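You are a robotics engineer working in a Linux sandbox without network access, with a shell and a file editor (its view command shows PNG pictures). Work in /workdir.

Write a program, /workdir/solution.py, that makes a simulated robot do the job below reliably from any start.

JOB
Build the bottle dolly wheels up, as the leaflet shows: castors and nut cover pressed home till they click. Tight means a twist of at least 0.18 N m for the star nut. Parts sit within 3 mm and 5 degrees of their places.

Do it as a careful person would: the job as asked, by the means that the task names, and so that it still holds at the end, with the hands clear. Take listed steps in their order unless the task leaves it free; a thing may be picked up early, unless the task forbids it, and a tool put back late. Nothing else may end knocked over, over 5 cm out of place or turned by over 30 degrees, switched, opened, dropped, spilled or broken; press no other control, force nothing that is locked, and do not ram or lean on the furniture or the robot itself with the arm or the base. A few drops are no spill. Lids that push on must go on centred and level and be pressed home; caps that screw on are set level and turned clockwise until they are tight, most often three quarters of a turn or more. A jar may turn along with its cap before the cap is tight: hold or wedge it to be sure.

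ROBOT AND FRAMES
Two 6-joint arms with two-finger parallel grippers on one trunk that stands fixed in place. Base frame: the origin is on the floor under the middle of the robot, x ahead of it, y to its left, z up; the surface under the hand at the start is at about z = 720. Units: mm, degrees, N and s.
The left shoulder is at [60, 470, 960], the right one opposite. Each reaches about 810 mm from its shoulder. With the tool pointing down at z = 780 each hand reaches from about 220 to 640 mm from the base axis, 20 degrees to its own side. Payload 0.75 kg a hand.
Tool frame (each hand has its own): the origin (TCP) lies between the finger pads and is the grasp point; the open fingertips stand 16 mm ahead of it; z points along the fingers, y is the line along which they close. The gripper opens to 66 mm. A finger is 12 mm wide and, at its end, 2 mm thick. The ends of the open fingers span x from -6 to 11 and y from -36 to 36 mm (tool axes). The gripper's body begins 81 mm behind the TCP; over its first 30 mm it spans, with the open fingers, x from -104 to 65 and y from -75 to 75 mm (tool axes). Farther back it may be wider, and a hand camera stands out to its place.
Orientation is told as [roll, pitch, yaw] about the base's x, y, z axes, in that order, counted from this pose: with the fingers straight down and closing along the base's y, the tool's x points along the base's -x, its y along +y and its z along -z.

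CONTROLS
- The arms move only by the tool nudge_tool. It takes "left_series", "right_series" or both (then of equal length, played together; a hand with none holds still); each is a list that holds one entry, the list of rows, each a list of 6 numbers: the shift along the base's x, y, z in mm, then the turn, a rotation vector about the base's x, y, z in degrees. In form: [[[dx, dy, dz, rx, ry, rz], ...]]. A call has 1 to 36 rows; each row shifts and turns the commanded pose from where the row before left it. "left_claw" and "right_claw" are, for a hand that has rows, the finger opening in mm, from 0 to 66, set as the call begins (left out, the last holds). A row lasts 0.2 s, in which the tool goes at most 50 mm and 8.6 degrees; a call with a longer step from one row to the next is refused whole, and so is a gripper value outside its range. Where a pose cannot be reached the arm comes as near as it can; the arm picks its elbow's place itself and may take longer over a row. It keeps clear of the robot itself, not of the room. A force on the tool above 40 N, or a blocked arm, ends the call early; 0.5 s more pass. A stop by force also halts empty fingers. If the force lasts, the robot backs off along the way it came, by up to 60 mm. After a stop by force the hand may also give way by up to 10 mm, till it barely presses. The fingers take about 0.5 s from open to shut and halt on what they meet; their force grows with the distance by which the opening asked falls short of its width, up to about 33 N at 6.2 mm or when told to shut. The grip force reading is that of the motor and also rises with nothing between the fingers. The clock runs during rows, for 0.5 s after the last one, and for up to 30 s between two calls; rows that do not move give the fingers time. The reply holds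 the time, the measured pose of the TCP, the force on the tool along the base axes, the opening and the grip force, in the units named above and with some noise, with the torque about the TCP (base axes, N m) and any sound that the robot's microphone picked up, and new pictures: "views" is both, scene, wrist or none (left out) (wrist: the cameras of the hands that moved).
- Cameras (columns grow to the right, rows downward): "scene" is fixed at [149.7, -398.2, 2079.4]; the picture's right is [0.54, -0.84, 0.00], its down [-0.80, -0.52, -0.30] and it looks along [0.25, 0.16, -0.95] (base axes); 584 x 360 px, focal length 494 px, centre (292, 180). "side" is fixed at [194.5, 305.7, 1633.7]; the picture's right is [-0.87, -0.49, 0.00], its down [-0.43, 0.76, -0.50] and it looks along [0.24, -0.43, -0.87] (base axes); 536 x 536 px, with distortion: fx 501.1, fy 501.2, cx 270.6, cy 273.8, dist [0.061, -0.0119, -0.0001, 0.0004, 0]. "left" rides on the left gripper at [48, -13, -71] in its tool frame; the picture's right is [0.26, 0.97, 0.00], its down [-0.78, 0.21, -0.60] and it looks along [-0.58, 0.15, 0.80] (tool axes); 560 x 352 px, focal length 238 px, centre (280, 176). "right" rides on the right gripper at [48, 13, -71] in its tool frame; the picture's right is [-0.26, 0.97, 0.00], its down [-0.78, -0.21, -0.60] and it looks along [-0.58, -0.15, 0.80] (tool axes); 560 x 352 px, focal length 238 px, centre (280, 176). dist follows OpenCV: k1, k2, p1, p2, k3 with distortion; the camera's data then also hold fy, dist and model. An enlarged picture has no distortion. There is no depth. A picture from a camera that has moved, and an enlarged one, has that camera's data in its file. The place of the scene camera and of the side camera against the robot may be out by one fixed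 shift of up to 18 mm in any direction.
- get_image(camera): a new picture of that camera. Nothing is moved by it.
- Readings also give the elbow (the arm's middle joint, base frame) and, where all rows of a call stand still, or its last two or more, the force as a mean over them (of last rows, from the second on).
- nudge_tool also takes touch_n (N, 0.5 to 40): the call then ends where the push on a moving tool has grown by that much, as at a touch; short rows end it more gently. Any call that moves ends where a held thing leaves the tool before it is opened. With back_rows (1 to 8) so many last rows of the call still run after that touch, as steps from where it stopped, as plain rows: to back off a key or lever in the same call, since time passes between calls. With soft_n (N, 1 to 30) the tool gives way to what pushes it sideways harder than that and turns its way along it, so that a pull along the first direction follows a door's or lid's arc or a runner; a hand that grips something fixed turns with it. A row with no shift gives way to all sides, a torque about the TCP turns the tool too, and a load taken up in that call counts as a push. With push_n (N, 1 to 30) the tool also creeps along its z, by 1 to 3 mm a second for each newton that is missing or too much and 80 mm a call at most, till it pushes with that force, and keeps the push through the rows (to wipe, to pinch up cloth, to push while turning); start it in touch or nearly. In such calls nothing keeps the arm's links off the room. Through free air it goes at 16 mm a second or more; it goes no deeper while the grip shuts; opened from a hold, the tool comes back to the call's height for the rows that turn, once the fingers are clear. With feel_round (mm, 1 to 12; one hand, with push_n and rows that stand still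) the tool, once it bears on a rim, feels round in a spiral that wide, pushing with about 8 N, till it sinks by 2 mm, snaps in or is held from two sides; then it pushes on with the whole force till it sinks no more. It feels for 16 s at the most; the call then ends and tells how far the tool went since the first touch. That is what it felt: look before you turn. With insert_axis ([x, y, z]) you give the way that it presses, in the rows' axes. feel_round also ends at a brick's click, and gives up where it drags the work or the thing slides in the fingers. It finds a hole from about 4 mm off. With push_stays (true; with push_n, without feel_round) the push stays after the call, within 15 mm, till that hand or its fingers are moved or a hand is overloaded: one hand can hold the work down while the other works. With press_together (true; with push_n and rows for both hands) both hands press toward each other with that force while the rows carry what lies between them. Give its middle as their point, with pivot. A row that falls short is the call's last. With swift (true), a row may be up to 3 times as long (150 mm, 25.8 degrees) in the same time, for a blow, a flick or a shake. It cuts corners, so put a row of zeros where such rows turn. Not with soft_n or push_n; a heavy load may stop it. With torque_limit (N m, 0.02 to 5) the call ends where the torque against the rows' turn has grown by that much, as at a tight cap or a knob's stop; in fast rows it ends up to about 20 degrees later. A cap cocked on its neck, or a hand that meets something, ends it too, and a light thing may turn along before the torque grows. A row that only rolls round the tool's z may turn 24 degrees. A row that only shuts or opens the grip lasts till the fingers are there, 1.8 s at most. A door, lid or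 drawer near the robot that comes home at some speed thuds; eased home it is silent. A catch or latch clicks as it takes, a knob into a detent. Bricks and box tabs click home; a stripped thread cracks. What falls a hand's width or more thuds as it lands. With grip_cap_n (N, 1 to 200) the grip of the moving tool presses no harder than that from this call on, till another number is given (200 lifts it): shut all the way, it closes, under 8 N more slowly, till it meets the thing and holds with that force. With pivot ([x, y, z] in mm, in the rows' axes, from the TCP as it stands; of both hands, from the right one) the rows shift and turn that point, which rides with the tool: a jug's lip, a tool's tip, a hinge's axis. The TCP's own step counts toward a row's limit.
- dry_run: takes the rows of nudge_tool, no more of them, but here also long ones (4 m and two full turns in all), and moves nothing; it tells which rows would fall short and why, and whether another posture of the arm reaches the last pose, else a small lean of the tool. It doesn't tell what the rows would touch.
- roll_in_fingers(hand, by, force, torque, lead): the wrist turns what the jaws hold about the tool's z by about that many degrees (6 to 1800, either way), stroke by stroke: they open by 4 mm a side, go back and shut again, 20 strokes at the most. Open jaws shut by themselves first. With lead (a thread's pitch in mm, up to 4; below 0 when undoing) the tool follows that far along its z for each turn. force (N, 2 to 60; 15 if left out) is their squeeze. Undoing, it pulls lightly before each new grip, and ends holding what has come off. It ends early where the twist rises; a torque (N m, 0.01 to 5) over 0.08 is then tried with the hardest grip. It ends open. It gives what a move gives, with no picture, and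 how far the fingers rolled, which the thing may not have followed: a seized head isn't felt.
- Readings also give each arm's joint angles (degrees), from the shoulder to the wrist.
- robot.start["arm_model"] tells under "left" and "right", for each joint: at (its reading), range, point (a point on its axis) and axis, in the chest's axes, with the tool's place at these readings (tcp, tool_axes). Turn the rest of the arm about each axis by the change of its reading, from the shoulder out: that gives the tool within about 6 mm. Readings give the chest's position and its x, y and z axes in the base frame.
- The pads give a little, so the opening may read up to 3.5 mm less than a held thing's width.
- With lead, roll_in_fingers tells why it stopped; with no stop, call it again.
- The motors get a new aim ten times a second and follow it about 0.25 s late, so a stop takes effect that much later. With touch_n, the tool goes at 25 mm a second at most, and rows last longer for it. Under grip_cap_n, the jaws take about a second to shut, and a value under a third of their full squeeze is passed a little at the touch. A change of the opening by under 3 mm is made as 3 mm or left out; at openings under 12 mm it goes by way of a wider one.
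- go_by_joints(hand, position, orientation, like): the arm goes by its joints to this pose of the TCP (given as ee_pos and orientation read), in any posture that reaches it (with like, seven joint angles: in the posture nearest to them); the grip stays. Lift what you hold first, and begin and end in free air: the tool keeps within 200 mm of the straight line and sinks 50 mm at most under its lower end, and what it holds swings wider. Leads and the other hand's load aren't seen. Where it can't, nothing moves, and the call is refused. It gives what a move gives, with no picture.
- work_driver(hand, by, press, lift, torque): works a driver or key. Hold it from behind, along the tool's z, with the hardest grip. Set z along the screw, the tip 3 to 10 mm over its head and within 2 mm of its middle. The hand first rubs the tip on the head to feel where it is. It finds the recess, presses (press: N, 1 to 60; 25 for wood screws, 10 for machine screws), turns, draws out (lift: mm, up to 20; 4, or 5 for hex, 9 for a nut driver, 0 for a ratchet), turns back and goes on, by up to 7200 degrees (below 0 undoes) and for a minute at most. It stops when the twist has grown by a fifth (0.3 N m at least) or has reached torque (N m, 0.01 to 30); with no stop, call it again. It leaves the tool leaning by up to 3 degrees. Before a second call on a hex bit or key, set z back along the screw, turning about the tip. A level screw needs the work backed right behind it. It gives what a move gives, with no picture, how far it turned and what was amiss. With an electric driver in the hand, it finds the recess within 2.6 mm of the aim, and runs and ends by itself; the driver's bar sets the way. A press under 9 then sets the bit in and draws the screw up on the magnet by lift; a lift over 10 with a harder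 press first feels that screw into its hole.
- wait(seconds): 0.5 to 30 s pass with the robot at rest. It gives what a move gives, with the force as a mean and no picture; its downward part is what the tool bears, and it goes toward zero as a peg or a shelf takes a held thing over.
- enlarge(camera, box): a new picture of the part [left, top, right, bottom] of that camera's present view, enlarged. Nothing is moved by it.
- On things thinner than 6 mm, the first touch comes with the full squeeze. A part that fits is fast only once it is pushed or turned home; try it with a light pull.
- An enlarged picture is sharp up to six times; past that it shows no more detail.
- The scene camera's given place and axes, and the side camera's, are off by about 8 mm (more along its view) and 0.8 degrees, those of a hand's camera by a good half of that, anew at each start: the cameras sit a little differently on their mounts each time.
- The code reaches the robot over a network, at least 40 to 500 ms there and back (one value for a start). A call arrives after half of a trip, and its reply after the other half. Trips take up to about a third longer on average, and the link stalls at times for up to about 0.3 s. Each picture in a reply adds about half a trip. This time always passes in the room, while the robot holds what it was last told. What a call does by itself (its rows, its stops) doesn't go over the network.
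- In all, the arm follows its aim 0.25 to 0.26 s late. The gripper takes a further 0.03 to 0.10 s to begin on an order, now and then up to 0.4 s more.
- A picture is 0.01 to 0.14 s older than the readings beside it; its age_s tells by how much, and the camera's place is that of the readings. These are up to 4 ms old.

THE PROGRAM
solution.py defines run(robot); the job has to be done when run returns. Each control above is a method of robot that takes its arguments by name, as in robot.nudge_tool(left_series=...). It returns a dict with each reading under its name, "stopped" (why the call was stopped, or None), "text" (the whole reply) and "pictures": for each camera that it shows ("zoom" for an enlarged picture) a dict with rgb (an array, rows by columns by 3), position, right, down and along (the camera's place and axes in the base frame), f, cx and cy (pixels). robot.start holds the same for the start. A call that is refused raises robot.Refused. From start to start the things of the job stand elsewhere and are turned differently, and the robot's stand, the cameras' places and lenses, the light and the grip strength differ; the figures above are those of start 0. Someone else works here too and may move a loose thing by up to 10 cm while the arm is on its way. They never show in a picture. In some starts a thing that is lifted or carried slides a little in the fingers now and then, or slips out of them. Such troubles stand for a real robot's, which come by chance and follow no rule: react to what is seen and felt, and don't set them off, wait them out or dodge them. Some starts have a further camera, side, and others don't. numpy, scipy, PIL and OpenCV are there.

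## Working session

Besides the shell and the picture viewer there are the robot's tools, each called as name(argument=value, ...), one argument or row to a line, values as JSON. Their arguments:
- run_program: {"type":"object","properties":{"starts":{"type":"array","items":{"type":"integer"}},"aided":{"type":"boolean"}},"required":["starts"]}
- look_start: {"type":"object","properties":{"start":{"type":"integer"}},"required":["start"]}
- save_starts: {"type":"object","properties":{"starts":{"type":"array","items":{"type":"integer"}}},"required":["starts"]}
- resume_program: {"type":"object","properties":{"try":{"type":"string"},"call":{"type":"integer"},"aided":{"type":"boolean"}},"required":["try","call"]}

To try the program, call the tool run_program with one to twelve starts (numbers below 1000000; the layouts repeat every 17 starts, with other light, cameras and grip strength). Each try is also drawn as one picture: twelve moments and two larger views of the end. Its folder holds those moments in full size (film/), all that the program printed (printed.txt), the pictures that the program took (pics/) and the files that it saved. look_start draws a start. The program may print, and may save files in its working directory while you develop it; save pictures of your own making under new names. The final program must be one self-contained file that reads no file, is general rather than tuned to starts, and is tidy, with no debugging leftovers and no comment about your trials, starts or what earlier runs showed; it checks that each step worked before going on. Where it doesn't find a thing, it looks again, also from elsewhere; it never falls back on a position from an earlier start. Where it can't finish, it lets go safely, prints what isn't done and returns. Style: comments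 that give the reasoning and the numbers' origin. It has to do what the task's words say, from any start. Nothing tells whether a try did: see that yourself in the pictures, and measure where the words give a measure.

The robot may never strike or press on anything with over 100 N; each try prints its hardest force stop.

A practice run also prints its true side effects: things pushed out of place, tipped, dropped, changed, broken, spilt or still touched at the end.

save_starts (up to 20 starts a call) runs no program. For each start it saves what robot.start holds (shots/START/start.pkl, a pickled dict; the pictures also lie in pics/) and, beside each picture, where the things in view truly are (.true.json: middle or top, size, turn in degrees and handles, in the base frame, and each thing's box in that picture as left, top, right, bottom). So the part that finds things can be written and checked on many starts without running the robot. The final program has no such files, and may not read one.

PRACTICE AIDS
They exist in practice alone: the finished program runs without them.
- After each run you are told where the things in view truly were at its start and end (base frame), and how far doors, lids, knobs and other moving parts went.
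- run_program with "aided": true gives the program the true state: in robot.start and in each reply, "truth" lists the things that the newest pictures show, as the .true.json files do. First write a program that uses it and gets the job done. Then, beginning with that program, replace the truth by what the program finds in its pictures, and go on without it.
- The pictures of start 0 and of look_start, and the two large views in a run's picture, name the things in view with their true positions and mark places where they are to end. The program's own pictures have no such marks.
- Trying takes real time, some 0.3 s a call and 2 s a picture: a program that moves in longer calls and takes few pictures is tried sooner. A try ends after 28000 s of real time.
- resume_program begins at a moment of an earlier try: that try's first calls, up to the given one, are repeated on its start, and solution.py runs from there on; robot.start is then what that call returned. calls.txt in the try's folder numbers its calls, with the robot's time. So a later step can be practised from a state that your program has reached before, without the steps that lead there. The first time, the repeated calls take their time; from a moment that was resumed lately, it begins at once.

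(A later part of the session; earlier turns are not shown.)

```bash
cd /workdir; cat src/a_geom.py src/b_shape.py src/c_parts.py
```

```text
import copy
import functools
import itertools

import cv2
import numpy as np
from scipy.optimize import least_squares
from scipy.spatial import ConvexHull, cKDTree
from scipy.spatial.transform import Rotation

# ---------------------------------------------------------------------------------------------
# Geometry. Poses are 4 x 4 matrices, lengths mm, angles degrees.
# ---------------------------------------------------------------------------------------------

UP = np.array([0.0, 0.0, 1.0])
DOWN_AXES = np.diag([-1.0, 1.0, -1.0])  # the tool's axes at orientation [0, 0, 0]


def unit(v):
    v = np.asarray(v, float)
    return v / np.maximum(np.linalg.norm(v, axis=-1, keepdims=True), 1e-12)


def rot(vector):
    return Rotation.from_rotvec(np.asarray(vector, float), degrees=True).as_matrix()


def rotvec(matrix):
    return Rotation.from_matrix(matrix).as_rotvec(degrees=True)


def about(axis, angle):
    """Rotation about the x, y or z axis (0, 1, 2); the angle may be an array."""
    angle = np.radians(np.asarray(angle, float))
    i, j = (axis + 1) % 3, (axis + 2) % 3
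    m = np.zeros(angle.shape + (3, 3))
    m[..., axis, axis] = 1
    m[..., i, i] = m[..., j, j] = np.cos(angle)
    m[..., j, i] = np.sin(angle)
    m[..., i, j] = -np.sin(angle)
    return m


def rx(angle):
    return about(0, angle)


def ry(angle):
    return about(1, angle)


def rz(angle):
    return about(2, angle)


def pose(position=(0, 0, 0), axes=None):
    position = np.asarray(position, float)
    axes = np.eye(3) if axes is None else np.asarray(axes)
    t = np.zeros(np.broadcast_shapes(position.shape[:-1], axes.shape[:-2]) + (4, 4))
    t[..., :3, :3], t[..., :3, 3], t[..., 3, 3] = axes, position, 1
    return t


def inv(t):
    back = np.swapaxes(t[..., :3, :3], -1, -2)
    return pose(-(back @ t[..., :3, 3:])[..., 0], back)


def place(t, points):
    return np.asarray(points, float) @ t[:3, :3].T + t[:3, 3]


def shifted(t, shift):
    return pose(shift) @ t


def turned(t, vector, centre):
    """The pose t, turned by a rotation vector about a point."""
    return pose(centre, rot(vector)) @ pose(-np.asarray(centre, float)) @ t


def heading(v):
    return np.degrees(np.arctan2(v[..., 1], v[..., 0]))


def wrap(angle, period=360.0):
    return (angle + period / 2) % period - period / 2


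def angle_between(a, b):
    return np.degrees(np.arccos(np.clip(np.sum(unit(a) * unit(b), -1), -1, 1)))


def swing(a, b):
    """The smallest rotation vector that takes direction a to direction b."""
    return unit(np.cross(a, b)) * angle_between(a, b)


def circle(radius, centre=(0, 0), start=0.0, end=360.0, step=10.0):
    a = np.radians(np.linspace(start, end, int(np.ceil(abs(end - start) / step)) + 1))
    return np.stack([np.cos(a), np.sin(a)], 1) * radius + centre


def prism(outline, low, high):
    return np.vstack([np.c_[outline, np.full(len(outline), float(z))] for z in (low, high)])


def lathe(profile, centre=(0, 0), step=10.0):
    """Corners of a body of revolution about z from its (radius, height) pairs."""
    return np.vstack([prism(circle(r, centre, step=step)[:-1], z, z) for r, z in profile])


def box(x, y, z):
    return np.array(list(itertools.product(x, y, z)), float)


# ---------------------------------------------------------------------------------------------
# Shapes: unions of convex solids, with samples along the edges that a picture can show.
# ---------------------------------------------------------------------------------------------

PAINTS = ('yellow', 'blue', 'brown', 'dark', 'tyre', 'grey')


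class Shape:
    """A part's model. Each solid is (corners, colour); each hole is the
    (centre, radius, normal) of a round rim in one of its faces."""

    def __init__(self, solids, holes=(), spacing=1.5):
        self.corners, self.planes, self.colours, self._sketches = [], [], [], {}
        edges, skin = [], []
        for corners, colour in solids:
            hull = ConvexHull(np.unique(np.round(corners, 6), axis=0))
            self.corners.append(hull.points[hull.vertices])
            self.planes.append(np.unique(np.round(hull.equations, 5), axis=0))
            self.colours.append(colour)
            edges += self._hull_edges(hull)
            skin.append(self._hull_skin(hull, 2 * spacing))
        for centre, radius, normal in holes:
            normal = np.array(normal, float)
            axes = rot(swing(UP, normal)) if normal[2] > -0.99 else rx(180)
            rim = np.c_[circle(radius), np.zeros(37)] @ axes.T + centre
            edges += [(a, b, normal, normal, True) for a, b in zip(rim, rim[1:])]
        self._sample_edges(edges, spacing)
        self.skin, self.skin_normals = (np.vstack(c) for c in zip(*skin))
        self.skin_colours = np.repeat(self.colours, [len(s[0]) for s in skin])
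        outer = self.depth(self.skin + 0.2 * self.skin_normals) < 0
        self.skin, self.skin_normals = self.skin[outer], self.skin_normals[outer]
        self.skin_colours = self.skin_colours[outer]
        every = np.vstack(self.corners)
        self.hull = every[ConvexHull(every).vertices]
        self.centre = (every.min(0) + every.max(0)) / 2
        self.radius = np.linalg.norm(every - self.centre, axis=1).max()

    @staticmethod
    def _hull_edges(hull):
        """Edges as (end, end, normal, normal, sharp). A soft edge shows only as an outline."""
        found = []
        for face, others in enumerate(hull.neighbors):
            for opposite, other in enumerate(others):
                n1, n2 = hull.equations[face, :3], hull.equations[other, :3]
                if other > face and n1 @ n2 < 0.9999:
                    a, b = hull.points[np.delete(hull.simplices[face], opposite)]
                    found.append((a, b, n1, n2, n1 @ n2 < 0.8))
        return found

    @staticmethod
    def _hull_skin(hull, spacing):
        """Points spread evenly over the surface, with their normals."""
        a, b, c = np.moveaxis(hull.points[hull.simplices], 1, 0)
        area = np.cumsum(np.linalg.norm(np.cross(b - a, c - a), axis=1) / 2)
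        k = np.arange(int(area[-1] / spacing ** 2) + 1) + 0.5
        face = np.searchsorted(area, k / len(k) * area[-1])
        u, v = np.sqrt(k * 0.7548776662 % 1)[:, None], (k * 0.5698402910 % 1)[:, None]
        return a[face] * (1 - u) + (b[face] * (1 - v) + c[face] * v) * u, hull.equations[face, :3]

    def _sample_edges(self, edges, spacing):
        a, b, n1, n2, sharp = (np.array(c) for c in zip(*edges))
        length = np.linalg.norm(b - a, axis=1)
        count = np.maximum(1, np.round(length / spacing).astype(int))
        e = np.repeat(np.arange(len(a)), count)
        part = np.concatenate([(np.arange(n) + 0.5) / n for n in count])[:, None]
        points = a[e] + (b - a)[e] * part
        # Drop what is buried, and seams where two solids are flush: there, material fills half
        # of a small ring round the edge.
        across = np.cross(unit(b - a), n1)[e]
        ring = circle(0.3, start=15, end=345, step=30)
        filled = sum(self.depth(points + u * n1[e] + v * across) > 0 for u, v in ring)
        keep = (filled < len(ring)) & ~(sharp[e] & (filled == len(ring) // 2) & (n1 != n2).any(1)[e])
        e = e[keep]
        self.points, self.tangents = points[keep], unit(b - a)[e]
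        self.normals, self.sharp = np.stack([n1[e], n2[e]]), sharp[e]
        self.lengths = (length / count)[e]

    def depth(self, points, least=-4.0):
        """How far each point lies inside the shape; below 0, down to least, about how far outside."""
        depth = np.full(len(points), least)
        for corners, planes in zip(self.corners, self.planes):
            near = np.maximum(corners.min(0) - points, points - corners.max(0)).max(1) < -least
            depth[near] = np.maximum(depth[near], -(points[near] @ planes[:, :3].T + planes[:, 3]).max(1))
        return depth

    def distance(self, points, limit):
        """About how far outside the nearest of the points is, if that is less than limit."""
        points = points[np.linalg.norm(points - self.centre, axis=1) < self.radius + max(limit, 0)]
        for corners, planes in zip(self.corners, self.planes) if len(points) else ():
            near = points[np.maximum(corners.min(0) - points, points - corners.max(0)).max(1) < limit]
            limit = (near @ planes[:, :3].T + planes[:, 3]).max(1).min(initial=limit)
        return limit

    def hides(self, eye, points, swell=-0.15):
        """Whether the shape, grown by swell, lies between the eye and each point."""
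        hidden = np.zeros(len(points), bool)
        rays = eye - points
        for corners, planes in zip(self.corners, self.planes):
            middle = corners.mean(0)
            size = np.linalg.norm(corners - middle, axis=1).max() + max(swell, 0)
            off = np.linalg.norm(np.cross(middle - points, unit(rays)), axis=1)
            near = np.flatnonzero(~hidden & (off < size))
            height = points[near] @ planes[:, :3].T + planes[:, 3] - swell
            slope = rays[near] @ planes[:, :3].T
            cut = -height / np.where(np.abs(slope) < 1e-9, 1e-9, slope)
            enters = np.where(slope < -1e-9, cut, 0).max(1, initial=0)
            leaves = np.where(slope >= -1e-9, cut, 1).min(1, initial=1)
            hidden[near] = enters < leaves
        return hidden

    def visible_edges(self, eye):
        front = np.sum(self.normals * unit(eye - self.points), 2) > 0.02
        seen = np.flatnonzero(np.where(self.sharp, front.any(0), front[0] != front[1]))
        return seen[~self.hides(eye, self.points[seen])]

    def visible_skin(self, eye):
        seen = np.flatnonzero(np.sum(self.skin_normals * unit(eye - self.skin), 1) > 0.25)
        return seen[~self.hides(eye, self.skin[seen])]

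    def sketch(self, eye):
        """A few edge and skin samples that show from about this direction, with the skin samples'
        paints and weights. They are kept, since a search asks for the same directions again."""
        key = tuple(np.round(unit(eye - self.centre) * 6).astype(int))
        if key not in self._sketches:
            eye = self.centre + unit(key) * np.linalg.norm(eye - self.centre)
            edges, skin = self.visible_edges(eye), self.visible_skin(eye)
            groups = [skin[self.skin_colours[skin] == paint] for paint in PAINTS]
            groups = [thinned(g, min(24, int(2 * len(g) ** 0.5))) for g in groups]
            paints = np.repeat(np.arange(len(PAINTS)), [len(g) for g in groups])
            self._sketches[key] = (thinned(edges, 90), np.concatenate(groups), paints,
                                   np.full(len(paints), 1 / max(len(paints), 1)))
        return self._sketches[key]


def thinned(items, count):
    return items[np.linspace(0, len(items) - 1, min(count, len(items))).astype(int)]


# ---------------------------------------------------------------------------------------------
# The parts, with dimensions measured from close pictures. Each has its origin at the bottom, on
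# its axis, and z up as it sits in the finished dolly.
# ---------------------------------------------------------------------------------------------

TABLE = 720.0  # as the task gives it; the hub's sightings refine it
TRAY_FLOOR = 4.0
ARM_RADIUS, SOCKET_X, DOLLY_RADIUS = 88.4, 49.0, 152.4
DECK = 27.0  # the height of the hub's boss and of the mounted arms
STEM = 18.0


def hub_solids():
    rim, half_slot = 62.0, 15.7
    solids = [lathe([(rim, 0), (rim, 5.2)], step=6), lathe([(16.9, 5.2), (16.9, 26.8)]),
              lathe([(6.5, 26.8), (6.5, 51)], step=15)]
    corner = np.degrees(np.arcsin(half_slot / rim))
    wedge = np.vstack([circle(rim, start=corner, end=72 - corner, step=6),
                       circle(half_slot / np.sin(np.radians(36)), start=36, end=36)])
    for k in range(5):
        solids += [prism(wedge, 5.2, 26.6) @ rz(72 * k).T,
                   lathe([(3.95, 5.2), (3.95, 24.6)], (42.2, 0), step=20) @ rz(72 * k).T]
    return [(s, 'grey') for s in solids], []


def arm_solids():
    outline = np.vstack([circle(15, (SOCKET_X, 0), -90, 90), [(-64, 15), (-64, -15)]])
    return ([(prism(outline, 5.2, DECK), 'blue'), (lathe([(15, 0), (15, 5.2)], (SOCKET_X, 0)), 'blue')],
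            [((-46.2, 0, DECK), 4.4, UP), ((SOCKET_X, 0, DECK), 5.5, UP)])


def plate_solids():
    return ([(lathe([(52, 0), (52, 4)], step=6), 'grey'), (lathe([(18.7, 4), (18.7, 15)]), 'grey')],
            [((0, 0, 15), 7.2, UP)])


def nut_solids():
    point = np.array([(0, 0), (14.9, 8.6), (22.3, 2), (22.3, -2), (14.9, -8.6)])
    solids = [lathe([(23, 0), (23, 2)]), lathe([(6.5, 14.5), (6.5, 21)], step=15)]
    solids += [prism(point, 2, 14.5) @ rz(60 * k).T for k in range(6)]
    return [(s, 'dark') for s in solids], []


def cover_solids():
    return [(lathe([(14, 0), (14, 10.5)]), 'yellow')], []


def castor_solids():
    """The wheel trails towards +x and its axle lies along y."""
    ear = np.vstack([circle(10.6, (7.7, 49), 0, 180, 15), [(-12.4, 24), (13, 24)]])
    tread = [(16.8 + 3.2 * np.cos(a), side * (5.9 + 3.2 * np.sin(a)))
             for a in np.radians([0, 22, 45, 68, 90]) for side in (1, -1)]
    sideways = [(prism(ear, 11.1, 13.9), 'dark'), (prism(ear, -11.1, -13.9), 'dark'),
                (lathe(tread, (9.9, 52)), 'tyre'), (lathe([(13.4, -9.4), (13.4, 9.4)], (9.9, 52)), 'yellow')]
    solids = [(corners @ rx(90).T, paint) for corners, paint in sideways]
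    solids += [(lathe([(4.4, 0), (5.4, 1.5), (5.4, STEM)], step=20), 'steel'),
               (lathe([(12.9, STEM), (12.9, 24)], step=15), 'steel'),
               (box((-12.4, 13), (-11.1, 11.1), (24, 27)), 'dark')]
    return solids, [((9.9, side * 13.9, 52), 3, (0, side, 0)) for side in (1, -1)]


def tray_solids():
    solids = [box((-155.5, 155.5), (-103.5, 103.5), (0, TRAY_FLOOR))]
    for side in (1, -1):
        solids += [box((side * 155.5, side * 153.5), (-103.5, 103.5), (TRAY_FLOOR, 11)),
                   box((-153.5, 153.5), (side * 103.5, side * 101.5), (TRAY_FLOOR, 11))]
    return [(s, 'brown') for s in solids], []


def rack_solids():
    """The tray that also holds the block with the castors' holes."""
    holes = [(34.7, -62), (34.7, 0), (34.7, 62), (106.5, -31), (106.5, 31)]
    return (tray_solids()[0] + [(box((9.4, 134.4), (-97.3, 97.3), (TRAY_FLOOR, 24)), 'wood')],
            [((x, y, 24), 6, UP) for x, y in holes])


class Kind:
    """A kind of thing: its model, how often it repeats in a turn about z (0: it is round), and
    its usual and its rare stances, each as groups of (turns, height of what it stands on)."""

    def __init__(self, name, model, spacing, repeats, usual, rare=()):
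        self.name, self.model, self.repeats = name, model, repeats
        self.shape = Shape(*model, spacing=spacing)
        self.usual, self.rare = ([pose([0, 0, TABLE + floor - (self.shape.hull @ r[2]).min()], r)
                                  for turns, floor in groups for r in turns] for groups in (usual, rare))

    def nearest_twin(self, where, like):
        """Of the poses that look the same as this one, the one nearest to another."""
        turn = heading((where[:3, :3].T @ like[:3, :3])[:, 0])
        return where @ pose(axes=rz(turn - wrap(turn, 360 / self.repeats) if self.repeats else turn))


def yawed(step, leans=(np.eye(3),), span=360):
    return [rz(a) @ lean for a in np.arange(0, span, step) for lean in leans]


LEVEL = [np.eye(3)]
LYING = yawed(15, [ry(tilt) @ rz(roll) for tilt in (70, 90, 110) for roll in range(0, 360, 30)])
HUB = Kind('hub', hub_solids(), 1.5, 5, [(yawed(8, span=72), 0)])
# A loose arm slopes by nearly 3 degrees, since its round end stands on the socket's boss.
ARM = Kind('arm', arm_solids(), 1.5, 1, [(yawed(6, [ry(-2.6)]), 3)],
           [(yawed(6, [rx(90), rx(-90), rx(180)]), 2), (yawed(6), 20), (yawed(6, [ry(12), ry(-14)]), 0)])
PLATE = Kind('clamp plate', plate_solids(), 1.5, 0, [(LEVEL, 4)], [(LEVEL, 26), (yawed(30, [rx(12)]), 2)])
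NUT = Kind('star nut', nut_solids(), 1.0, 6, [(yawed(12, span=60), 4)],
           [(yawed(12, span=60), 28), (yawed(30, [rx(158), rx(90)]), 2)])
COVER = Kind('nut cover', cover_solids(), 1.0, 0, [(LEVEL, 4)], [(LEVEL, 28), (yawed(20, [rx(90)], 180), 2)])
CASTOR = Kind('castor', castor_solids(), 1.0, 1, [(yawed(15), 6), (LYING, 2)], [(LYING, 24)])
TRAY = Kind('arm tray', tray_solids(), 4.0, 2, [(yawed(4, span=180), 0)])
RACK = Kind('castor tray', rack_solids(), 4.0, 1, [(yawed(4), 0)])


def assembly(members):
    """The kind of thing that (kind, pose) pairs make together."""
    solids = [(place(at, corners), paint) for kind, at in members for corners, paint in kind.model[0]]
    holes = [(place(at, centre), radius, at[:3, :3] @ normal)
             for kind, at in members for centre, radius, normal in kind.model[1]]
    return Kind('dolly', (solids, holes), 2.0, 1, [(yawed(3), 0)])


# The gripper in its tool frame, from the task's figures and from pictures of it. A finger is a
# wedge whose inner face, at y = 0, leans outward behind the pad.
FINGER_CORNERS = np.vstack([box((-6, 6), (0, 2), (16,)), box((-11, 12), (0, 9), (-2,)),
                            box((-22, 25), (3, 24), (-40,)), box((-28, 33), (4, 27), (-52, -66)),
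                            box((-24, 28), (4, 27), (-80,))])
FINGERS = [Shape([(FINGER_CORNERS * [1, side, 1], 'dark')], spacing=2.5) for side in (1, -1)]
PALM = Shape([(box((-37, 37), (-79, 79), (-108, -78)), 'dark'),    # the fingers' rail
              (box((-40, 40), (-32, 32), (-235, -108)), 'dark'),   # the wrist
              (box((-113, -40), (-29, 29), (-153, -106)), 'dark'),  # the bracket behind
              (box((37, 69), (-26, 26), (-97, -70)), 'dark')],     # the camera
             spacing=6.0)
FOREARM = Shape([(box((-40, 40), (-40, 40), (-330, 30)), 'dark')], spacing=10.0)
# The deck that the arms stand on reaches out over the table's edge.
ROBOT_DECK = Shape([(box((-260, 188), (-610, 610), (780, 836)), 'dark')], spacing=60.0)
# The leaflet is an A3 card that leans back by 27 degrees; this wall, leaning by 20, stands for it.
WALL = Shape([(box((0, 200), (-330, 330), (-100, 330)) @ ry(20).T, 'white')], spacing=60.0)
```

```bash
cd /workdir; cat src/d_vision.py src/e_hand.py
```

```text
# ---------------------------------------------------------------------------------------------
# Vision: parts are found by matching their models' edges and colours to a picture.
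# ---------------------------------------------------------------------------------------------

def ramp(value, low, high):
    return np.clip((value - low) / (high - low), 0, 1)


def camera_pose(data):
    u, _, v = np.linalg.svd(np.array([data['right'], data['down'], data['along']]).T)
    return pose(data['position'], u @ v)


def sample(image, pixels):
    pixels = pixels.astype(np.float32)
    return cv2.remap(image, pixels[..., 0], pixels[..., 1], cv2.INTER_LINEAR,
                     borderMode=cv2.BORDER_REPLICATE)


class Picture:
    """An undistorted picture, its camera's pose, and the (shape, pose) pairs that may be in
    the way of what is looked for."""

    def __init__(self, data, camera, blockers=()):
        self.rgb, self.pose, self.blockers = data['rgb'], camera, list(blockers)
        self.f, self.centre = data['f'], np.array([data['cx'], data['cy']]) - 0.5
        self.size = np.array(self.rgb.shape[1::-1])
        # On a log scale an edge is as strong in shade as in sunlight.
        self.log = cv2.GaussianBlur(np.log(self.rgb.astype(np.float32) + 25), (0, 0), 0.8)

    def colours(self):
        """For each paint, how well each pixel suits it. The ranges overlap generously, for the
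        light's colour and strength vary."""
        r, g, b = np.moveaxis(cv2.GaussianBlur(self.rgb.astype(np.float32) + 8, (0, 0), 0.8), 2, 0)
        warmth, gold, light = (r - b) / (r + b), (g - b) / (g + b), (r + g + b) / 3
        neutral = ramp(warmth, 0.30, 0.20) * ramp(warmth, -0.22, -0.12)
        return {'yellow': ramp(gold, 0.21, 0.31) * ramp(r, 70, 110),
                'blue': ramp(warmth, -0.10, -0.22) * ramp(gold, -0.02, -0.07),
                'brown': ramp(warmth, 0.10, 0.18) * ramp(gold, 0.34, 0.26),
                'dark': ramp(light, 115, 80) * ramp(np.abs(warmth), 0.36, 0.24),
                'tyre': neutral * ramp(light, 45, 70) * ramp(light, 190, 150),
                'grey': neutral * ramp(light, 60, 95)}

    def project(self, points):
        v = (points - self.pose[:3, 3]) @ self.pose[:3, :3]
        return v[..., :2] / np.maximum(v[..., 2:], 1e-3) * self.f + self.centre

    def shows(self, points):
        """Which of the points are in the frame and not hidden."""
        pixels = self.project(points)
        free = ((pixels > 3) & (pixels < self.size - 4)).all(1)
        for shape, where in self.blockers:
            back = inv(where)
            free[free] = ~shape.hides(place(back, self.pose[:3, 3]), place(back, points[free]), 0.8)
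        return free

    def behind(self, blockers):
        """The same picture, knowing of more things in the way."""
        picture = copy.copy(self)
        picture.colours, picture.blockers = self.colours, self.blockers + list(blockers)
        return picture

    def scale(self, point):
        """Pixels per mm at a point."""
        return self.f / max((point - self.pose[:3, 3]) @ self.pose[:3, 2], 1)


def offset(a, b, centre):
    """Shift and turn, about the body's point centre, that take pose b to pose a."""
    return np.r_[place(a, centre) - place(b, centre), rotvec(a[:3, :3] @ b[:3, :3].T)]


def moved(t, step, centre):
    return shifted(turned(t, step[3:], place(t, centre)), step[:3])


class Sighting:
    """A fitted pose. edges and colour are the shares of the visible edges and surface that the
    picture bears out, seen is the share of the edges that were in view, and information is the
    inverse covariance of the pose that the picture alone gives."""

    def __init__(self, where, edges=0.0, colour=0.0, seen=0.0, information=None):
        self.pose, self.edges, self.colour, self.seen = where, edges, colour, seen
        self.information = information

    @property
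    def score(self):
        return (2 * self.edges + self.colour) / 3


def edge_evidence(picture, shape, where, reach):
    """Searches across each visible model edge for steps in brightness. Returns the places of
    the steps (pixels), their strengths (0 to 1), how a change of pose moves each edge, each
    sample's length in pixels, and the share of the edges in view."""
    index = shape.visible_edges(place(inv(where), picture.pose[:3, 3]))
    free = picture.shows(place(where, shape.points[index]))
    seen = shape.lengths[index][free].sum() / max(shape.lengths[index].sum(), 1e-9)
    index = index[free]
    if len(index) < 12:
        return None
    points = place(where, shape.points[index])
    pixels = picture.project(points)
    along = (picture.project(points + 0.1 * shape.tangents[index] @ where[:3, :3].T) - pixels) * 10
    lengths, along = np.linalg.norm(along, axis=1) * shape.lengths[index], unit(along)
    across = along[:, ::-1] * [1, -1]
    steps = np.arange(-reach - 2, reach + 3)
    line = pixels[:, None] + steps[:, None] * across[:, None]
    profile = sum(sample(picture.log, line + k * along[:, None]) for k in (-1.5, 0, 1.5)) / 3
    slope = np.linalg.norm(profile[:, 2:] - profile[:, :-2], axis=2) / 2
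    a, b, c = slope[:, :-2], slope[:, 1:-1], slope[:, 2:]
    peak = (b > a) & (b >= c)
    places = steps[2:-2] + peak * 0.5 * (a - c) / np.minimum(a - 2 * b + c, -1e-9)
    strengths = peak * b ** 2 / (b ** 2 + 0.03 ** 2)  # 0.03 a pixel is well over the grain
    v = place(inv(picture.pose), points)
    pull = np.c_[across, -np.sum(across * v[:, :2], 1) / v[:, 2]] * picture.f / v[:, 2:]
    pull = pull @ picture.pose[:3, :3].T
    jacobian = np.c_[pull, np.radians(np.cross(points - place(where, shape.centre), pull))]
    return places, strengths, jacobian, lengths, seen


def colour_match(picture, shape, where):
    index = shape.visible_skin(place(inv(where), picture.pose[:3, 3]))
    index = index[picture.shows(place(where, shape.skin[index]))]
    pixels = picture.project(place(where, shape.skin[index]))
    shares, weights = [0.0], [1e-3]
    for paint, suits in picture.colours.items():
        own = pixels[shape.skin_colours[index] == paint]
        if len(own):
            shares.append(sample(suits, own[None]).mean())
            weights.append(len(own) ** 0.5)  # small patches tell as much as they can
    return np.average(shares, weights=weights)


def fit(picture, shape, where, spread, prior=None, capture=4.0):
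    """Fits a pose to the picture's edges, from at most about capture mm off. The edges pull
    first from afar and then from ever nearer. spread is the doubt about the prior pose: six
    standard deviations along and about the base's axes, or a covariance."""
    prior = where if prior is None else prior
    spread = np.asarray(spread, float)
    stiffness = np.diag(spread ** -2) if spread.ndim == 1 else np.linalg.inv(spread)
    widest = np.clip(capture * picture.scale(place(where, shape.centre)) / 1.5, 1.5, 14)
    for width in np.geomspace(widest, 1.0, 2 + int(np.log(widest) / np.log(1.7))):
        evidence = edge_evidence(picture, shape, where, int(2.5 * width + 2))
        if evidence is None:
            return Sighting(where)
        places, strengths, jacobian, lengths, seen = evidence
        pull_back, step = stiffness @ offset(prior, where, shape.centre), np.zeros(6)
        for _ in range(6):
            votes = strengths * np.exp(-0.5 * ((places - (jacobian @ step)[:, None]) / width) ** 2)
            total = votes.sum(1)
            # Errors along an edge go together: count one measurement for every 20 pixels.
            weights = total / (total + 0.3) * lengths / 20 / (0.7 * width) ** 2
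            information = jacobian.T @ (jacobian * weights[:, None])
            targets = np.sum(votes * places, 1) / (total + 1e-9)
            step = np.linalg.solve(information + stiffness, jacobian.T @ (weights * targets) + pull_back)
        where = moved(where, step, shape.centre)
    support = (strengths * np.exp(-0.5 * ((places - (jacobian @ step)[:, None]) / 1.2) ** 2)).max(1)
    return Sighting(where, np.average(support, weights=lengths), colour_match(picture, shape, where),
                    seen, information)


def plan_features(picture, centre, height, half, grain):
    """The picture as seen on a level plane at this height, in cells of grain mm: eight layers
    for edges by their direction, then one for each paint."""
    ticks = np.arange(-half, half + 1) * grain
    grid = np.stack([*np.meshgrid(ticks + centre[0], ticks + centre[1], indexing='ij'),
                     np.full((len(ticks),) * 2, height)], -1)
    pixels = picture.project(grid)
    blur = max(0.3, 0.4 * grain * picture.scale(np.r_[centre[:2], height]))
    plan = sample(cv2.GaussianBlur(picture.log, (0, 0), blur), pixels)
    gx, gy = cv2.Sobel(plan, -1, 0, 1) / 8, cv2.Sobel(plan, -1, 1, 0) / 8
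    energy = np.sum(gx * gx + gy * gy, 2) + 0.04 ** 2
    c, s = np.sum(gx * gx - gy * gy, 2) / energy, np.sum(2 * gx * gy, 2) / energy
    edges = [np.maximum(c * np.cos(a) + s * np.sin(a), 0) ** 2 for a in np.arange(8) * np.pi / 4]
    edges = np.array([cv2.GaussianBlur(cv2.dilate(e.astype(np.float32), None), (0, 0), 0.8) for e in edges])
    paints = [sample(cv2.GaussianBlur(p, (0, 0), blur), pixels) for p in picture.colours.values()]
    # Print and clutter have edges in all directions, so only the excess in one direction counts.
    layers = np.concatenate([1.5 * (edges - 0.7 * edges.mean(0)), paints]).astype(np.float32)
    coarse = grid[::4, ::4]
    free = picture.shows(coarse.reshape(-1, 3)).reshape(coarse.shape[:2])
    hidden = ~np.kron(free, np.ones((4, 4), bool))[:len(ticks), :len(ticks)]
    layers[:8, hidden], layers[8:, hidden] = 0.15, 0.3
    return layers


def template(picture, shape, where, height, grain):
    """The layers, cells (from the shape's centre) and weights at which plan_features should be
    high when the shape has this pose."""
    eye, middle = picture.pose[:3, 3], place(where, shape.centre)
    edges, skin, paints, weights = shape.sketch(place(inv(where), eye))

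    def on_plane(points):
        points = place(where, points)
        return (eye + (points - eye) * (height - eye[2]) / (points[:, 2:] - eye[2]) - middle)[:, :2]

    spots = on_plane(shape.points[edges])
    ways = heading(on_plane(shape.points[edges] + 0.1 * shape.tangents[edges]) - spots) + 90
    layers = np.r_[np.round(ways / 22.5) % 8, 8 + paints].astype(int)
    cells = np.round(np.vstack([spots, on_plane(shape.skin[skin])]) / grain).astype(int)
    return layers, cells, np.r_[np.full(len(edges), 0.6 / len(edges)), 0.4 * weights].astype(np.float32)


def sweep(picture, shape, stances, centre, reach, count):
    """Tries each stance (a pose, of which the turn and height count) at every place within
    reach of centre, and returns the count best as (score, pose)."""
    grain = np.clip(shape.radius / 22, 1.0, 2.5)
    height = np.mean([place(s, shape.centre)[2] for s in stances])
    # One template serves for a tile so small that the view's direction changes by 10 degrees.
    distance = np.linalg.norm(picture.pose[:3, 3] - [*centre[:2], height])
    tiles = int(np.ceil(reach / (0.18 * distance)))
    span = int(np.ceil(reach / tiles / grain / 2)) * 2
    rim = int(2.2 * shape.radius / grain)
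    half = span + rim
    i, j = (a.ravel() for a in np.meshgrid(*[np.arange(-span, span + 1, 2 if reach > 15 else 1)] * 2))
    found = []
    for tile in itertools.product((np.arange(tiles) * 2 + 1 - tiles) * reach / tiles, repeat=2):
        middle = np.r_[np.asarray(centre[:2]) + tile, height]
        corners = middle + box((-span * grain, 0, span * grain), (-span * grain, 0, span * grain), (0,))
        if not picture.shows(corners).any():
            continue
        layers, side = plan_features(picture, middle, height, half, grain).ravel(), 2 * half + 1
        best, which, poses = np.full(len(i), -1.0), np.zeros(len(i), int), []
        for k, stance in enumerate(stances):
            poses.append(shifted(stance, [*(middle - place(stance, shape.centre))[:2], 0]))
            kinds, cells, weights = template(picture, shape, poses[-1], height, grain)
            cells = np.clip(cells, -rim, rim) + half
            scores = layers[(i * side + j)[:, None] + ((kinds * side + cells[:, 0]) * side + cells[:, 1])] @ weights
            top = scores.argmax()
            found.append((scores[top], shifted(poses[k], [i[top] * grain, j[top] * grain, 0])))
            which[scores > best], best = k, np.maximum(best, scores)
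        for _ in range(count):
            top = best.argmax()
            found.append((best[top], shifted(poses[which[top]], [i[top] * grain, j[top] * grain, 0])))
            best[np.hypot(i - i[top], j - j[top]) * grain < 14] = -1
    return sorted(found, key=lambda f: -f[0])


# ---------------------------------------------------------------------------------------------
# The arms. Link lengths and joint ranges are those of robot.start["arm_model"].
# ---------------------------------------------------------------------------------------------

SHOULDERS = {'left': np.array([60.0, 470.0, 960.0]), 'right': np.array([60.0, -470.0, 960.0])}
UPPER_ARM, FOREARM_LENGTH, HAND_LENGTH = np.array([60.0, 0.0, 300.0]), 300.0, 199.7
# The ranges less a margin, which also keeps the elbow and the wrist from standing straight.
LOWEST, HIGHEST = np.array([-120, -45, 26, -150, 14, -171]), np.array([120, 67, 150, 150, 120, 171])
# How far each joint trails its aim because of friction, as measured in free air.
PLAY = np.array([0.22, 0.6, 0.45, 0.14, 0.12, 0.3])
STIFFNESS = np.array([60, 265, 227, 10, 37, 10])  # N m per radian


class Setback(Exception):
    """A step did not work; it may be worth another attempt."""


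class Dropped(Setback):
    """The hand no longer has what it held."""


class Lost(Setback):
    """A thing is not to be seen near its last place."""

    def __init__(self, thing):
        super().__init__(f'the {thing.kind.name} is no longer at its place')
        self.thing = thing


def forearm(side, q):
    """The forearm's pose, with its origin at the wrist."""
    upper = rz(q[..., 0]) @ ry(q[..., 1])
    lower = upper @ ry(q[..., 2])
    return pose(SHOULDERS[side] + upper @ UPPER_ARM + lower[..., 2] * FOREARM_LENGTH, lower)


def forward(side, q):
    wrist = pose(axes=rz(q[..., 3]) @ ry(q[..., 4]) @ rz(q[..., 5]))
    return forearm(side, q) @ wrist @ pose([0, 0, HAND_LENGTH])


def inverse(side, t):
    """The joint angles, elbow up and wrist bent down, for tool poses. Where a pose is too far,
    the elbow comes out straight, which is outside its range."""
    w = t[..., :3, 3] - t[..., :3, 2] * HAND_LENGTH - SHOULDERS[side]
    upper, kink = np.linalg.norm(UPPER_ARM), np.arctan2(UPPER_ARM[0], UPPER_ARM[2])
    cosine = (np.sum(w * w, -1) - upper ** 2 - FOREARM_LENGTH ** 2) / (2 * upper * FOREARM_LENGTH)
    bend = np.arccos(np.clip(cosine, -1, 1))
    pitch = (np.arctan2(np.hypot(w[..., 0], w[..., 1]), w[..., 2])
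             - np.arctan2(FOREARM_LENGTH * np.sin(bend), upper + FOREARM_LENGTH * np.cos(bend)))
    a, b, c = heading(w), np.degrees(pitch - kink), np.degrees(bend + kink)
    m = np.swapaxes(rz(a) @ ry(b + c), -1, -2) @ t[..., :3, :3]
    return np.stack([a, b, c, heading(m[..., 2]), np.degrees(np.arccos(np.clip(m[..., 2, 2], -1, 1))),
                     heading(m[..., 2, :] * [-1, 1, 1])], -1)


def sag(q):
    """How far its own weight bends the shoulder and the elbow, as measured in free air."""
    upper, lower = np.sin(np.radians([q[1] + 11, q[1] + q[2]]))
    return np.array([0, 0.9 * upper + 0.42 * lower, 0.47 * lower, 0, 0, 0])


def bend(side, q, force):
    """How far beyond a posture the joints must aim for the tool to push with a force there."""
    levers = (forward(side, q + 0.01 * np.eye(6)) - forward(side, q))[:, :3, 3] / np.radians(0.01)
    return np.degrees(levers @ force / 1000 / STIFFNESS)


def strain(q):
    """A cost for postures near the ends of the joints' ranges; infinite beyond them."""
    room = np.minimum(q - LOWEST, HIGHEST - q) / [10, 8, 16, 30, 20, 12]
    return np.where((room > 0).all(-1), np.sum(np.clip(1 - room, 0, 1) ** 2, -1), np.inf)


class Hand:
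    """One arm. q is what its joints read; the true angles are q + offsets, and base is a
    shift that makes it agree with the other arm. aim is the posture that its motors were last
    given, from which the next rows are counted."""

    def __init__(self, robot, side):
        self.robot, self.side = robot, side
        self.offsets, self.base = np.zeros(6), np.zeros(3)
        # The thing in the fingers, its pose in the tool's frame, and its width between them.
        self.load, self.hold, self.girth = None, None, 0.0
        self.take(robot.start)
        self.aim, self.opening = self.q - sag(self.q), self.width
        self.lens = robot.start['pictures'][side]
        self.given_mount = inv(forward(side, self.q)) @ camera_pose(self.lens)
        self.mount = self.given_mount

    def take(self, reply):
        """Takes over the readings of a reply."""
        axes = Rotation.from_euler('xyz', reply[self.side + '_orientation'], degrees=True).as_matrix()
        self.read(pose(reply[self.side + '_ee_pos'], axes @ DOWN_AXES))
        self.width = reply[self.side + '_grip_width']
        self.force = np.array(reply[self.side + '_wrist_force'])
        self.moment = np.array(reply[self.side + '_moment'])
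        self.stopped, self.text = reply.get('stopped'), reply.get('text', '')

    def read(self, tool):
        self.q = inverse(self.side, tool)
        if self.load:
            self.load.pose = self.tool @ self.hold

    @property
    def tool(self):
        return self.tool_at(self.q)

    def tool_at(self, q):
        return shifted(forward(self.side, q + self.offsets), self.base)

    def joints(self, tool):
        return inverse(self.side, shifted(tool, -self.base)) - self.offsets

    def strain(self, tool):
        q = self.joints(tool)
        return np.where(q[..., 2] + self.offsets[2] > 22, strain(q), np.inf)

    def play(self, aims, rest=0, opening=None, **options):
        """Sends the motors through these aims, then holds still for some rows. Returns whether
        all rows ran."""
        poses = forward(self.side, np.array([self.aim, *aims]))
        rows = [np.round(offset(b, a, np.zeros(3)), 4).tolist() for a, b in zip(poses, poses[1:])]
        rows += [[0.0] * 6] * rest
        if opening is not None:
            self.opening = options[self.side + '_claw'] = float(np.clip(opening, 0, 66))
        for first in range(0, len(rows), 36):
            self.take(self.robot.nudge_tool(**{self.side + '_series': [rows[first:first + 36]]}, **options))
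            if self.stopped:
                self.aim = self.q - sag(self.q)
                return False
        self.aim = np.array([self.aim, *aims])[-1]
        return True

    def in_rows(self, aims, pace):
        """These aims with as many more between them as keep the rows within pace mm, and within
        the 8.6 degrees that a row may turn."""
        rows = [self.aim]
        for aim in aims:
            last = rows[-1]
            for count in itertools.count(1):
                part = np.linspace(last, aim, count + 1)
                poses = forward(self.side, part)
                turns = Rotation.from_matrix(poses[1:, :3, :3] @ np.swapaxes(poses[:-1, :3, :3], 1, 2))
                if (np.linalg.norm(np.diff(poses[:, :3, 3], axis=0), axis=1).max() <= pace
                        and np.degrees(turns.magnitude().max()) <= min(8.4, 2 + pace / 3)):
                    break
            rows += list(part[1:])
        return rows[1:]

    def follow(self, path, pace=45.0, rest=0, opening=None):
        """Goes through these postures in free air, aiming off by each joint's sag and play."""
        aims, last, lead = [], self.q, np.clip((self.aim + sag(self.q) - self.q) / PLAY, -1, 1)
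        for q in path:
            lead = np.clip(lead + (q - last) / 0.15, -1, 1)
            aims.append(q - sag(q) + lead * PLAY)
            last = q
        self.check(self.play(self.in_rows(aims, pace), rest, opening))
        # In free air the true aim is within the play of the reading; this keeps the count honest.
        self.aim = np.clip(self.aim, *(self.q - sag(self.q) + side * 1.3 * PLAY for side in (-1, 1)))

    def check(self, completed):
        if self.load and self.width < self.girth - 6:
            raise Dropped(f'the {self.load.kind.name} left the fingers')
        if not completed:
            raise Setback(f'the {self.side} hand was stopped: {self.stopped}')

    def straight(self, tool, step=25.0):
        """The postures along a straight line from here to a pose."""
        change = offset(tool, self.tool, np.zeros(3))
        count = int(max(np.linalg.norm(change[:3]) / step, np.linalg.norm(change[3:]) / 7)) + 1
        return [self.joints(moved(self.tool, change * k / count, np.zeros(3))) for k in range(1, count + 1)]

    def shift(self, *steps, pace=8.0, rest=1, **options):
        """Shifts the aim without turning it. Against something, each mm gives about a newton."""
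        poses, at = [], forward(self.side, self.aim)
        for step in steps:
            count = int(np.linalg.norm(step) / pace) + 1
            poses += [shifted(at, np.multiply(step, k / count)) for k in range(1, count + 1)]
            at = poses[-1]
        return self.play(inverse(self.side, np.array(poses)), rest, **options)

    def relax(self):
        """Aims at where the hand is, so that it neither pushes nor jumps when it lets go."""
        self.play(self.in_rows([self.q - sag(self.q)], 8.0), 1)

    def press(self, tool, *forces):
        """Pushes with each force in turn, at a pose where something holds the tool back. Aiming
        the tool deeper would also tilt it, as the shoulder gives more than the wrist; so each
        joint aims ahead by its own share."""
        q = self.joints(tool)
        aims = [q - sag(q) + bend(self.side, q, force) for force in forces]
        return self.play(self.in_rows(aims, 6.0), 2)

    def settle(self, tool, point=(0, 0, 0), within=0.4):
        """Brings a point of the tool to where it is in this pose. Friction lets the joints stop
        some mm off, but always equally far when they come from the same side. So the hand comes
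        in from above, inward and one side, and does so again with the miss added to its aim.
        Turns are commanded in steps of over half a degree, so only large ones are corrected."""
        goal = self.joints(tool)
        lead = np.array([1, 1, -1, 0, -1, 0]) * PLAY
        aim = forward(self.side, goal - sag(goal) + lead)
        back = forearm(self.side, goal - 3 * lead)[:3, 3] - forearm(self.side, goal)[:3, 3]
        back[2] = max(back[2], 3.0)
        for attempt in range(5):
            start, half, end = inverse(self.side, np.array([shifted(aim, back * k) for k in (1, 0.3, 0)]))
            self.check(self.play([*self.in_rows([start], 20.0), start, half, end], 2))
            miss = offset(tool, self.tool, point)
            skew = attempt < 2 and np.linalg.norm(miss[3:]) > 0.9
            if not skew and np.linalg.norm(miss[:3] * [1, 1, 0.4]) < within * (1 + attempt / 4):
                break
            aim = moved(aim, miss * [1, 1, 1, skew, skew, skew], point)

    def grip(self, opening, **options):
        self.play([], 1, opening, **options)

    def fingers(self, tool=None, opening=None):
        tool, opening = self.tool if tool is None else tool, self.width if opening is None else opening
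        return [(finger, tool @ pose([0, side * opening / 2, 0])) for finger, side in zip(FINGERS, (1, -1))]

    def body(self, q):
        return [(PALM, self.tool_at(q)), (FOREARM, shifted(forearm(self.side, q + self.offsets), self.base))]

    def picture(self, points):
        """A picture from this hand's camera, enlarged about these points. Its data tell the
        present pose."""
        data = enlarged(self.robot, self.side, self.lens, self.tool @ self.mount, points)
        self.read(camera_pose(data) @ inv(self.given_mount))
        return Picture(data, self.tool @ self.mount, self.fingers())


def enlarged(robot, name, lens, camera, points):
    """The part of a camera's view that holds these points. Enlarged pictures are free of
    distortion and stay sharp up to six times."""
    size, v = np.array(lens['rgb'].shape[1::-1], float), place(inv(camera), points)
    pixels = np.clip(v[:, :2] / np.maximum(v[:, 2:], 5) * lens['f'] + [lens['cx'], lens['cy']], 0, size)
    half = size / 2 * np.clip(np.max(np.ptp(pixels, axis=0) / size), 1 / 6, 1)
    middle = np.clip((pixels.min(0) + pixels.max(0)) / 2, half, size - half)
    reply = robot.enlarge(camera=name, box=np.r_[middle - half, middle + half].round(1).tolist())
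    return reply['pictures']['zoom']
```

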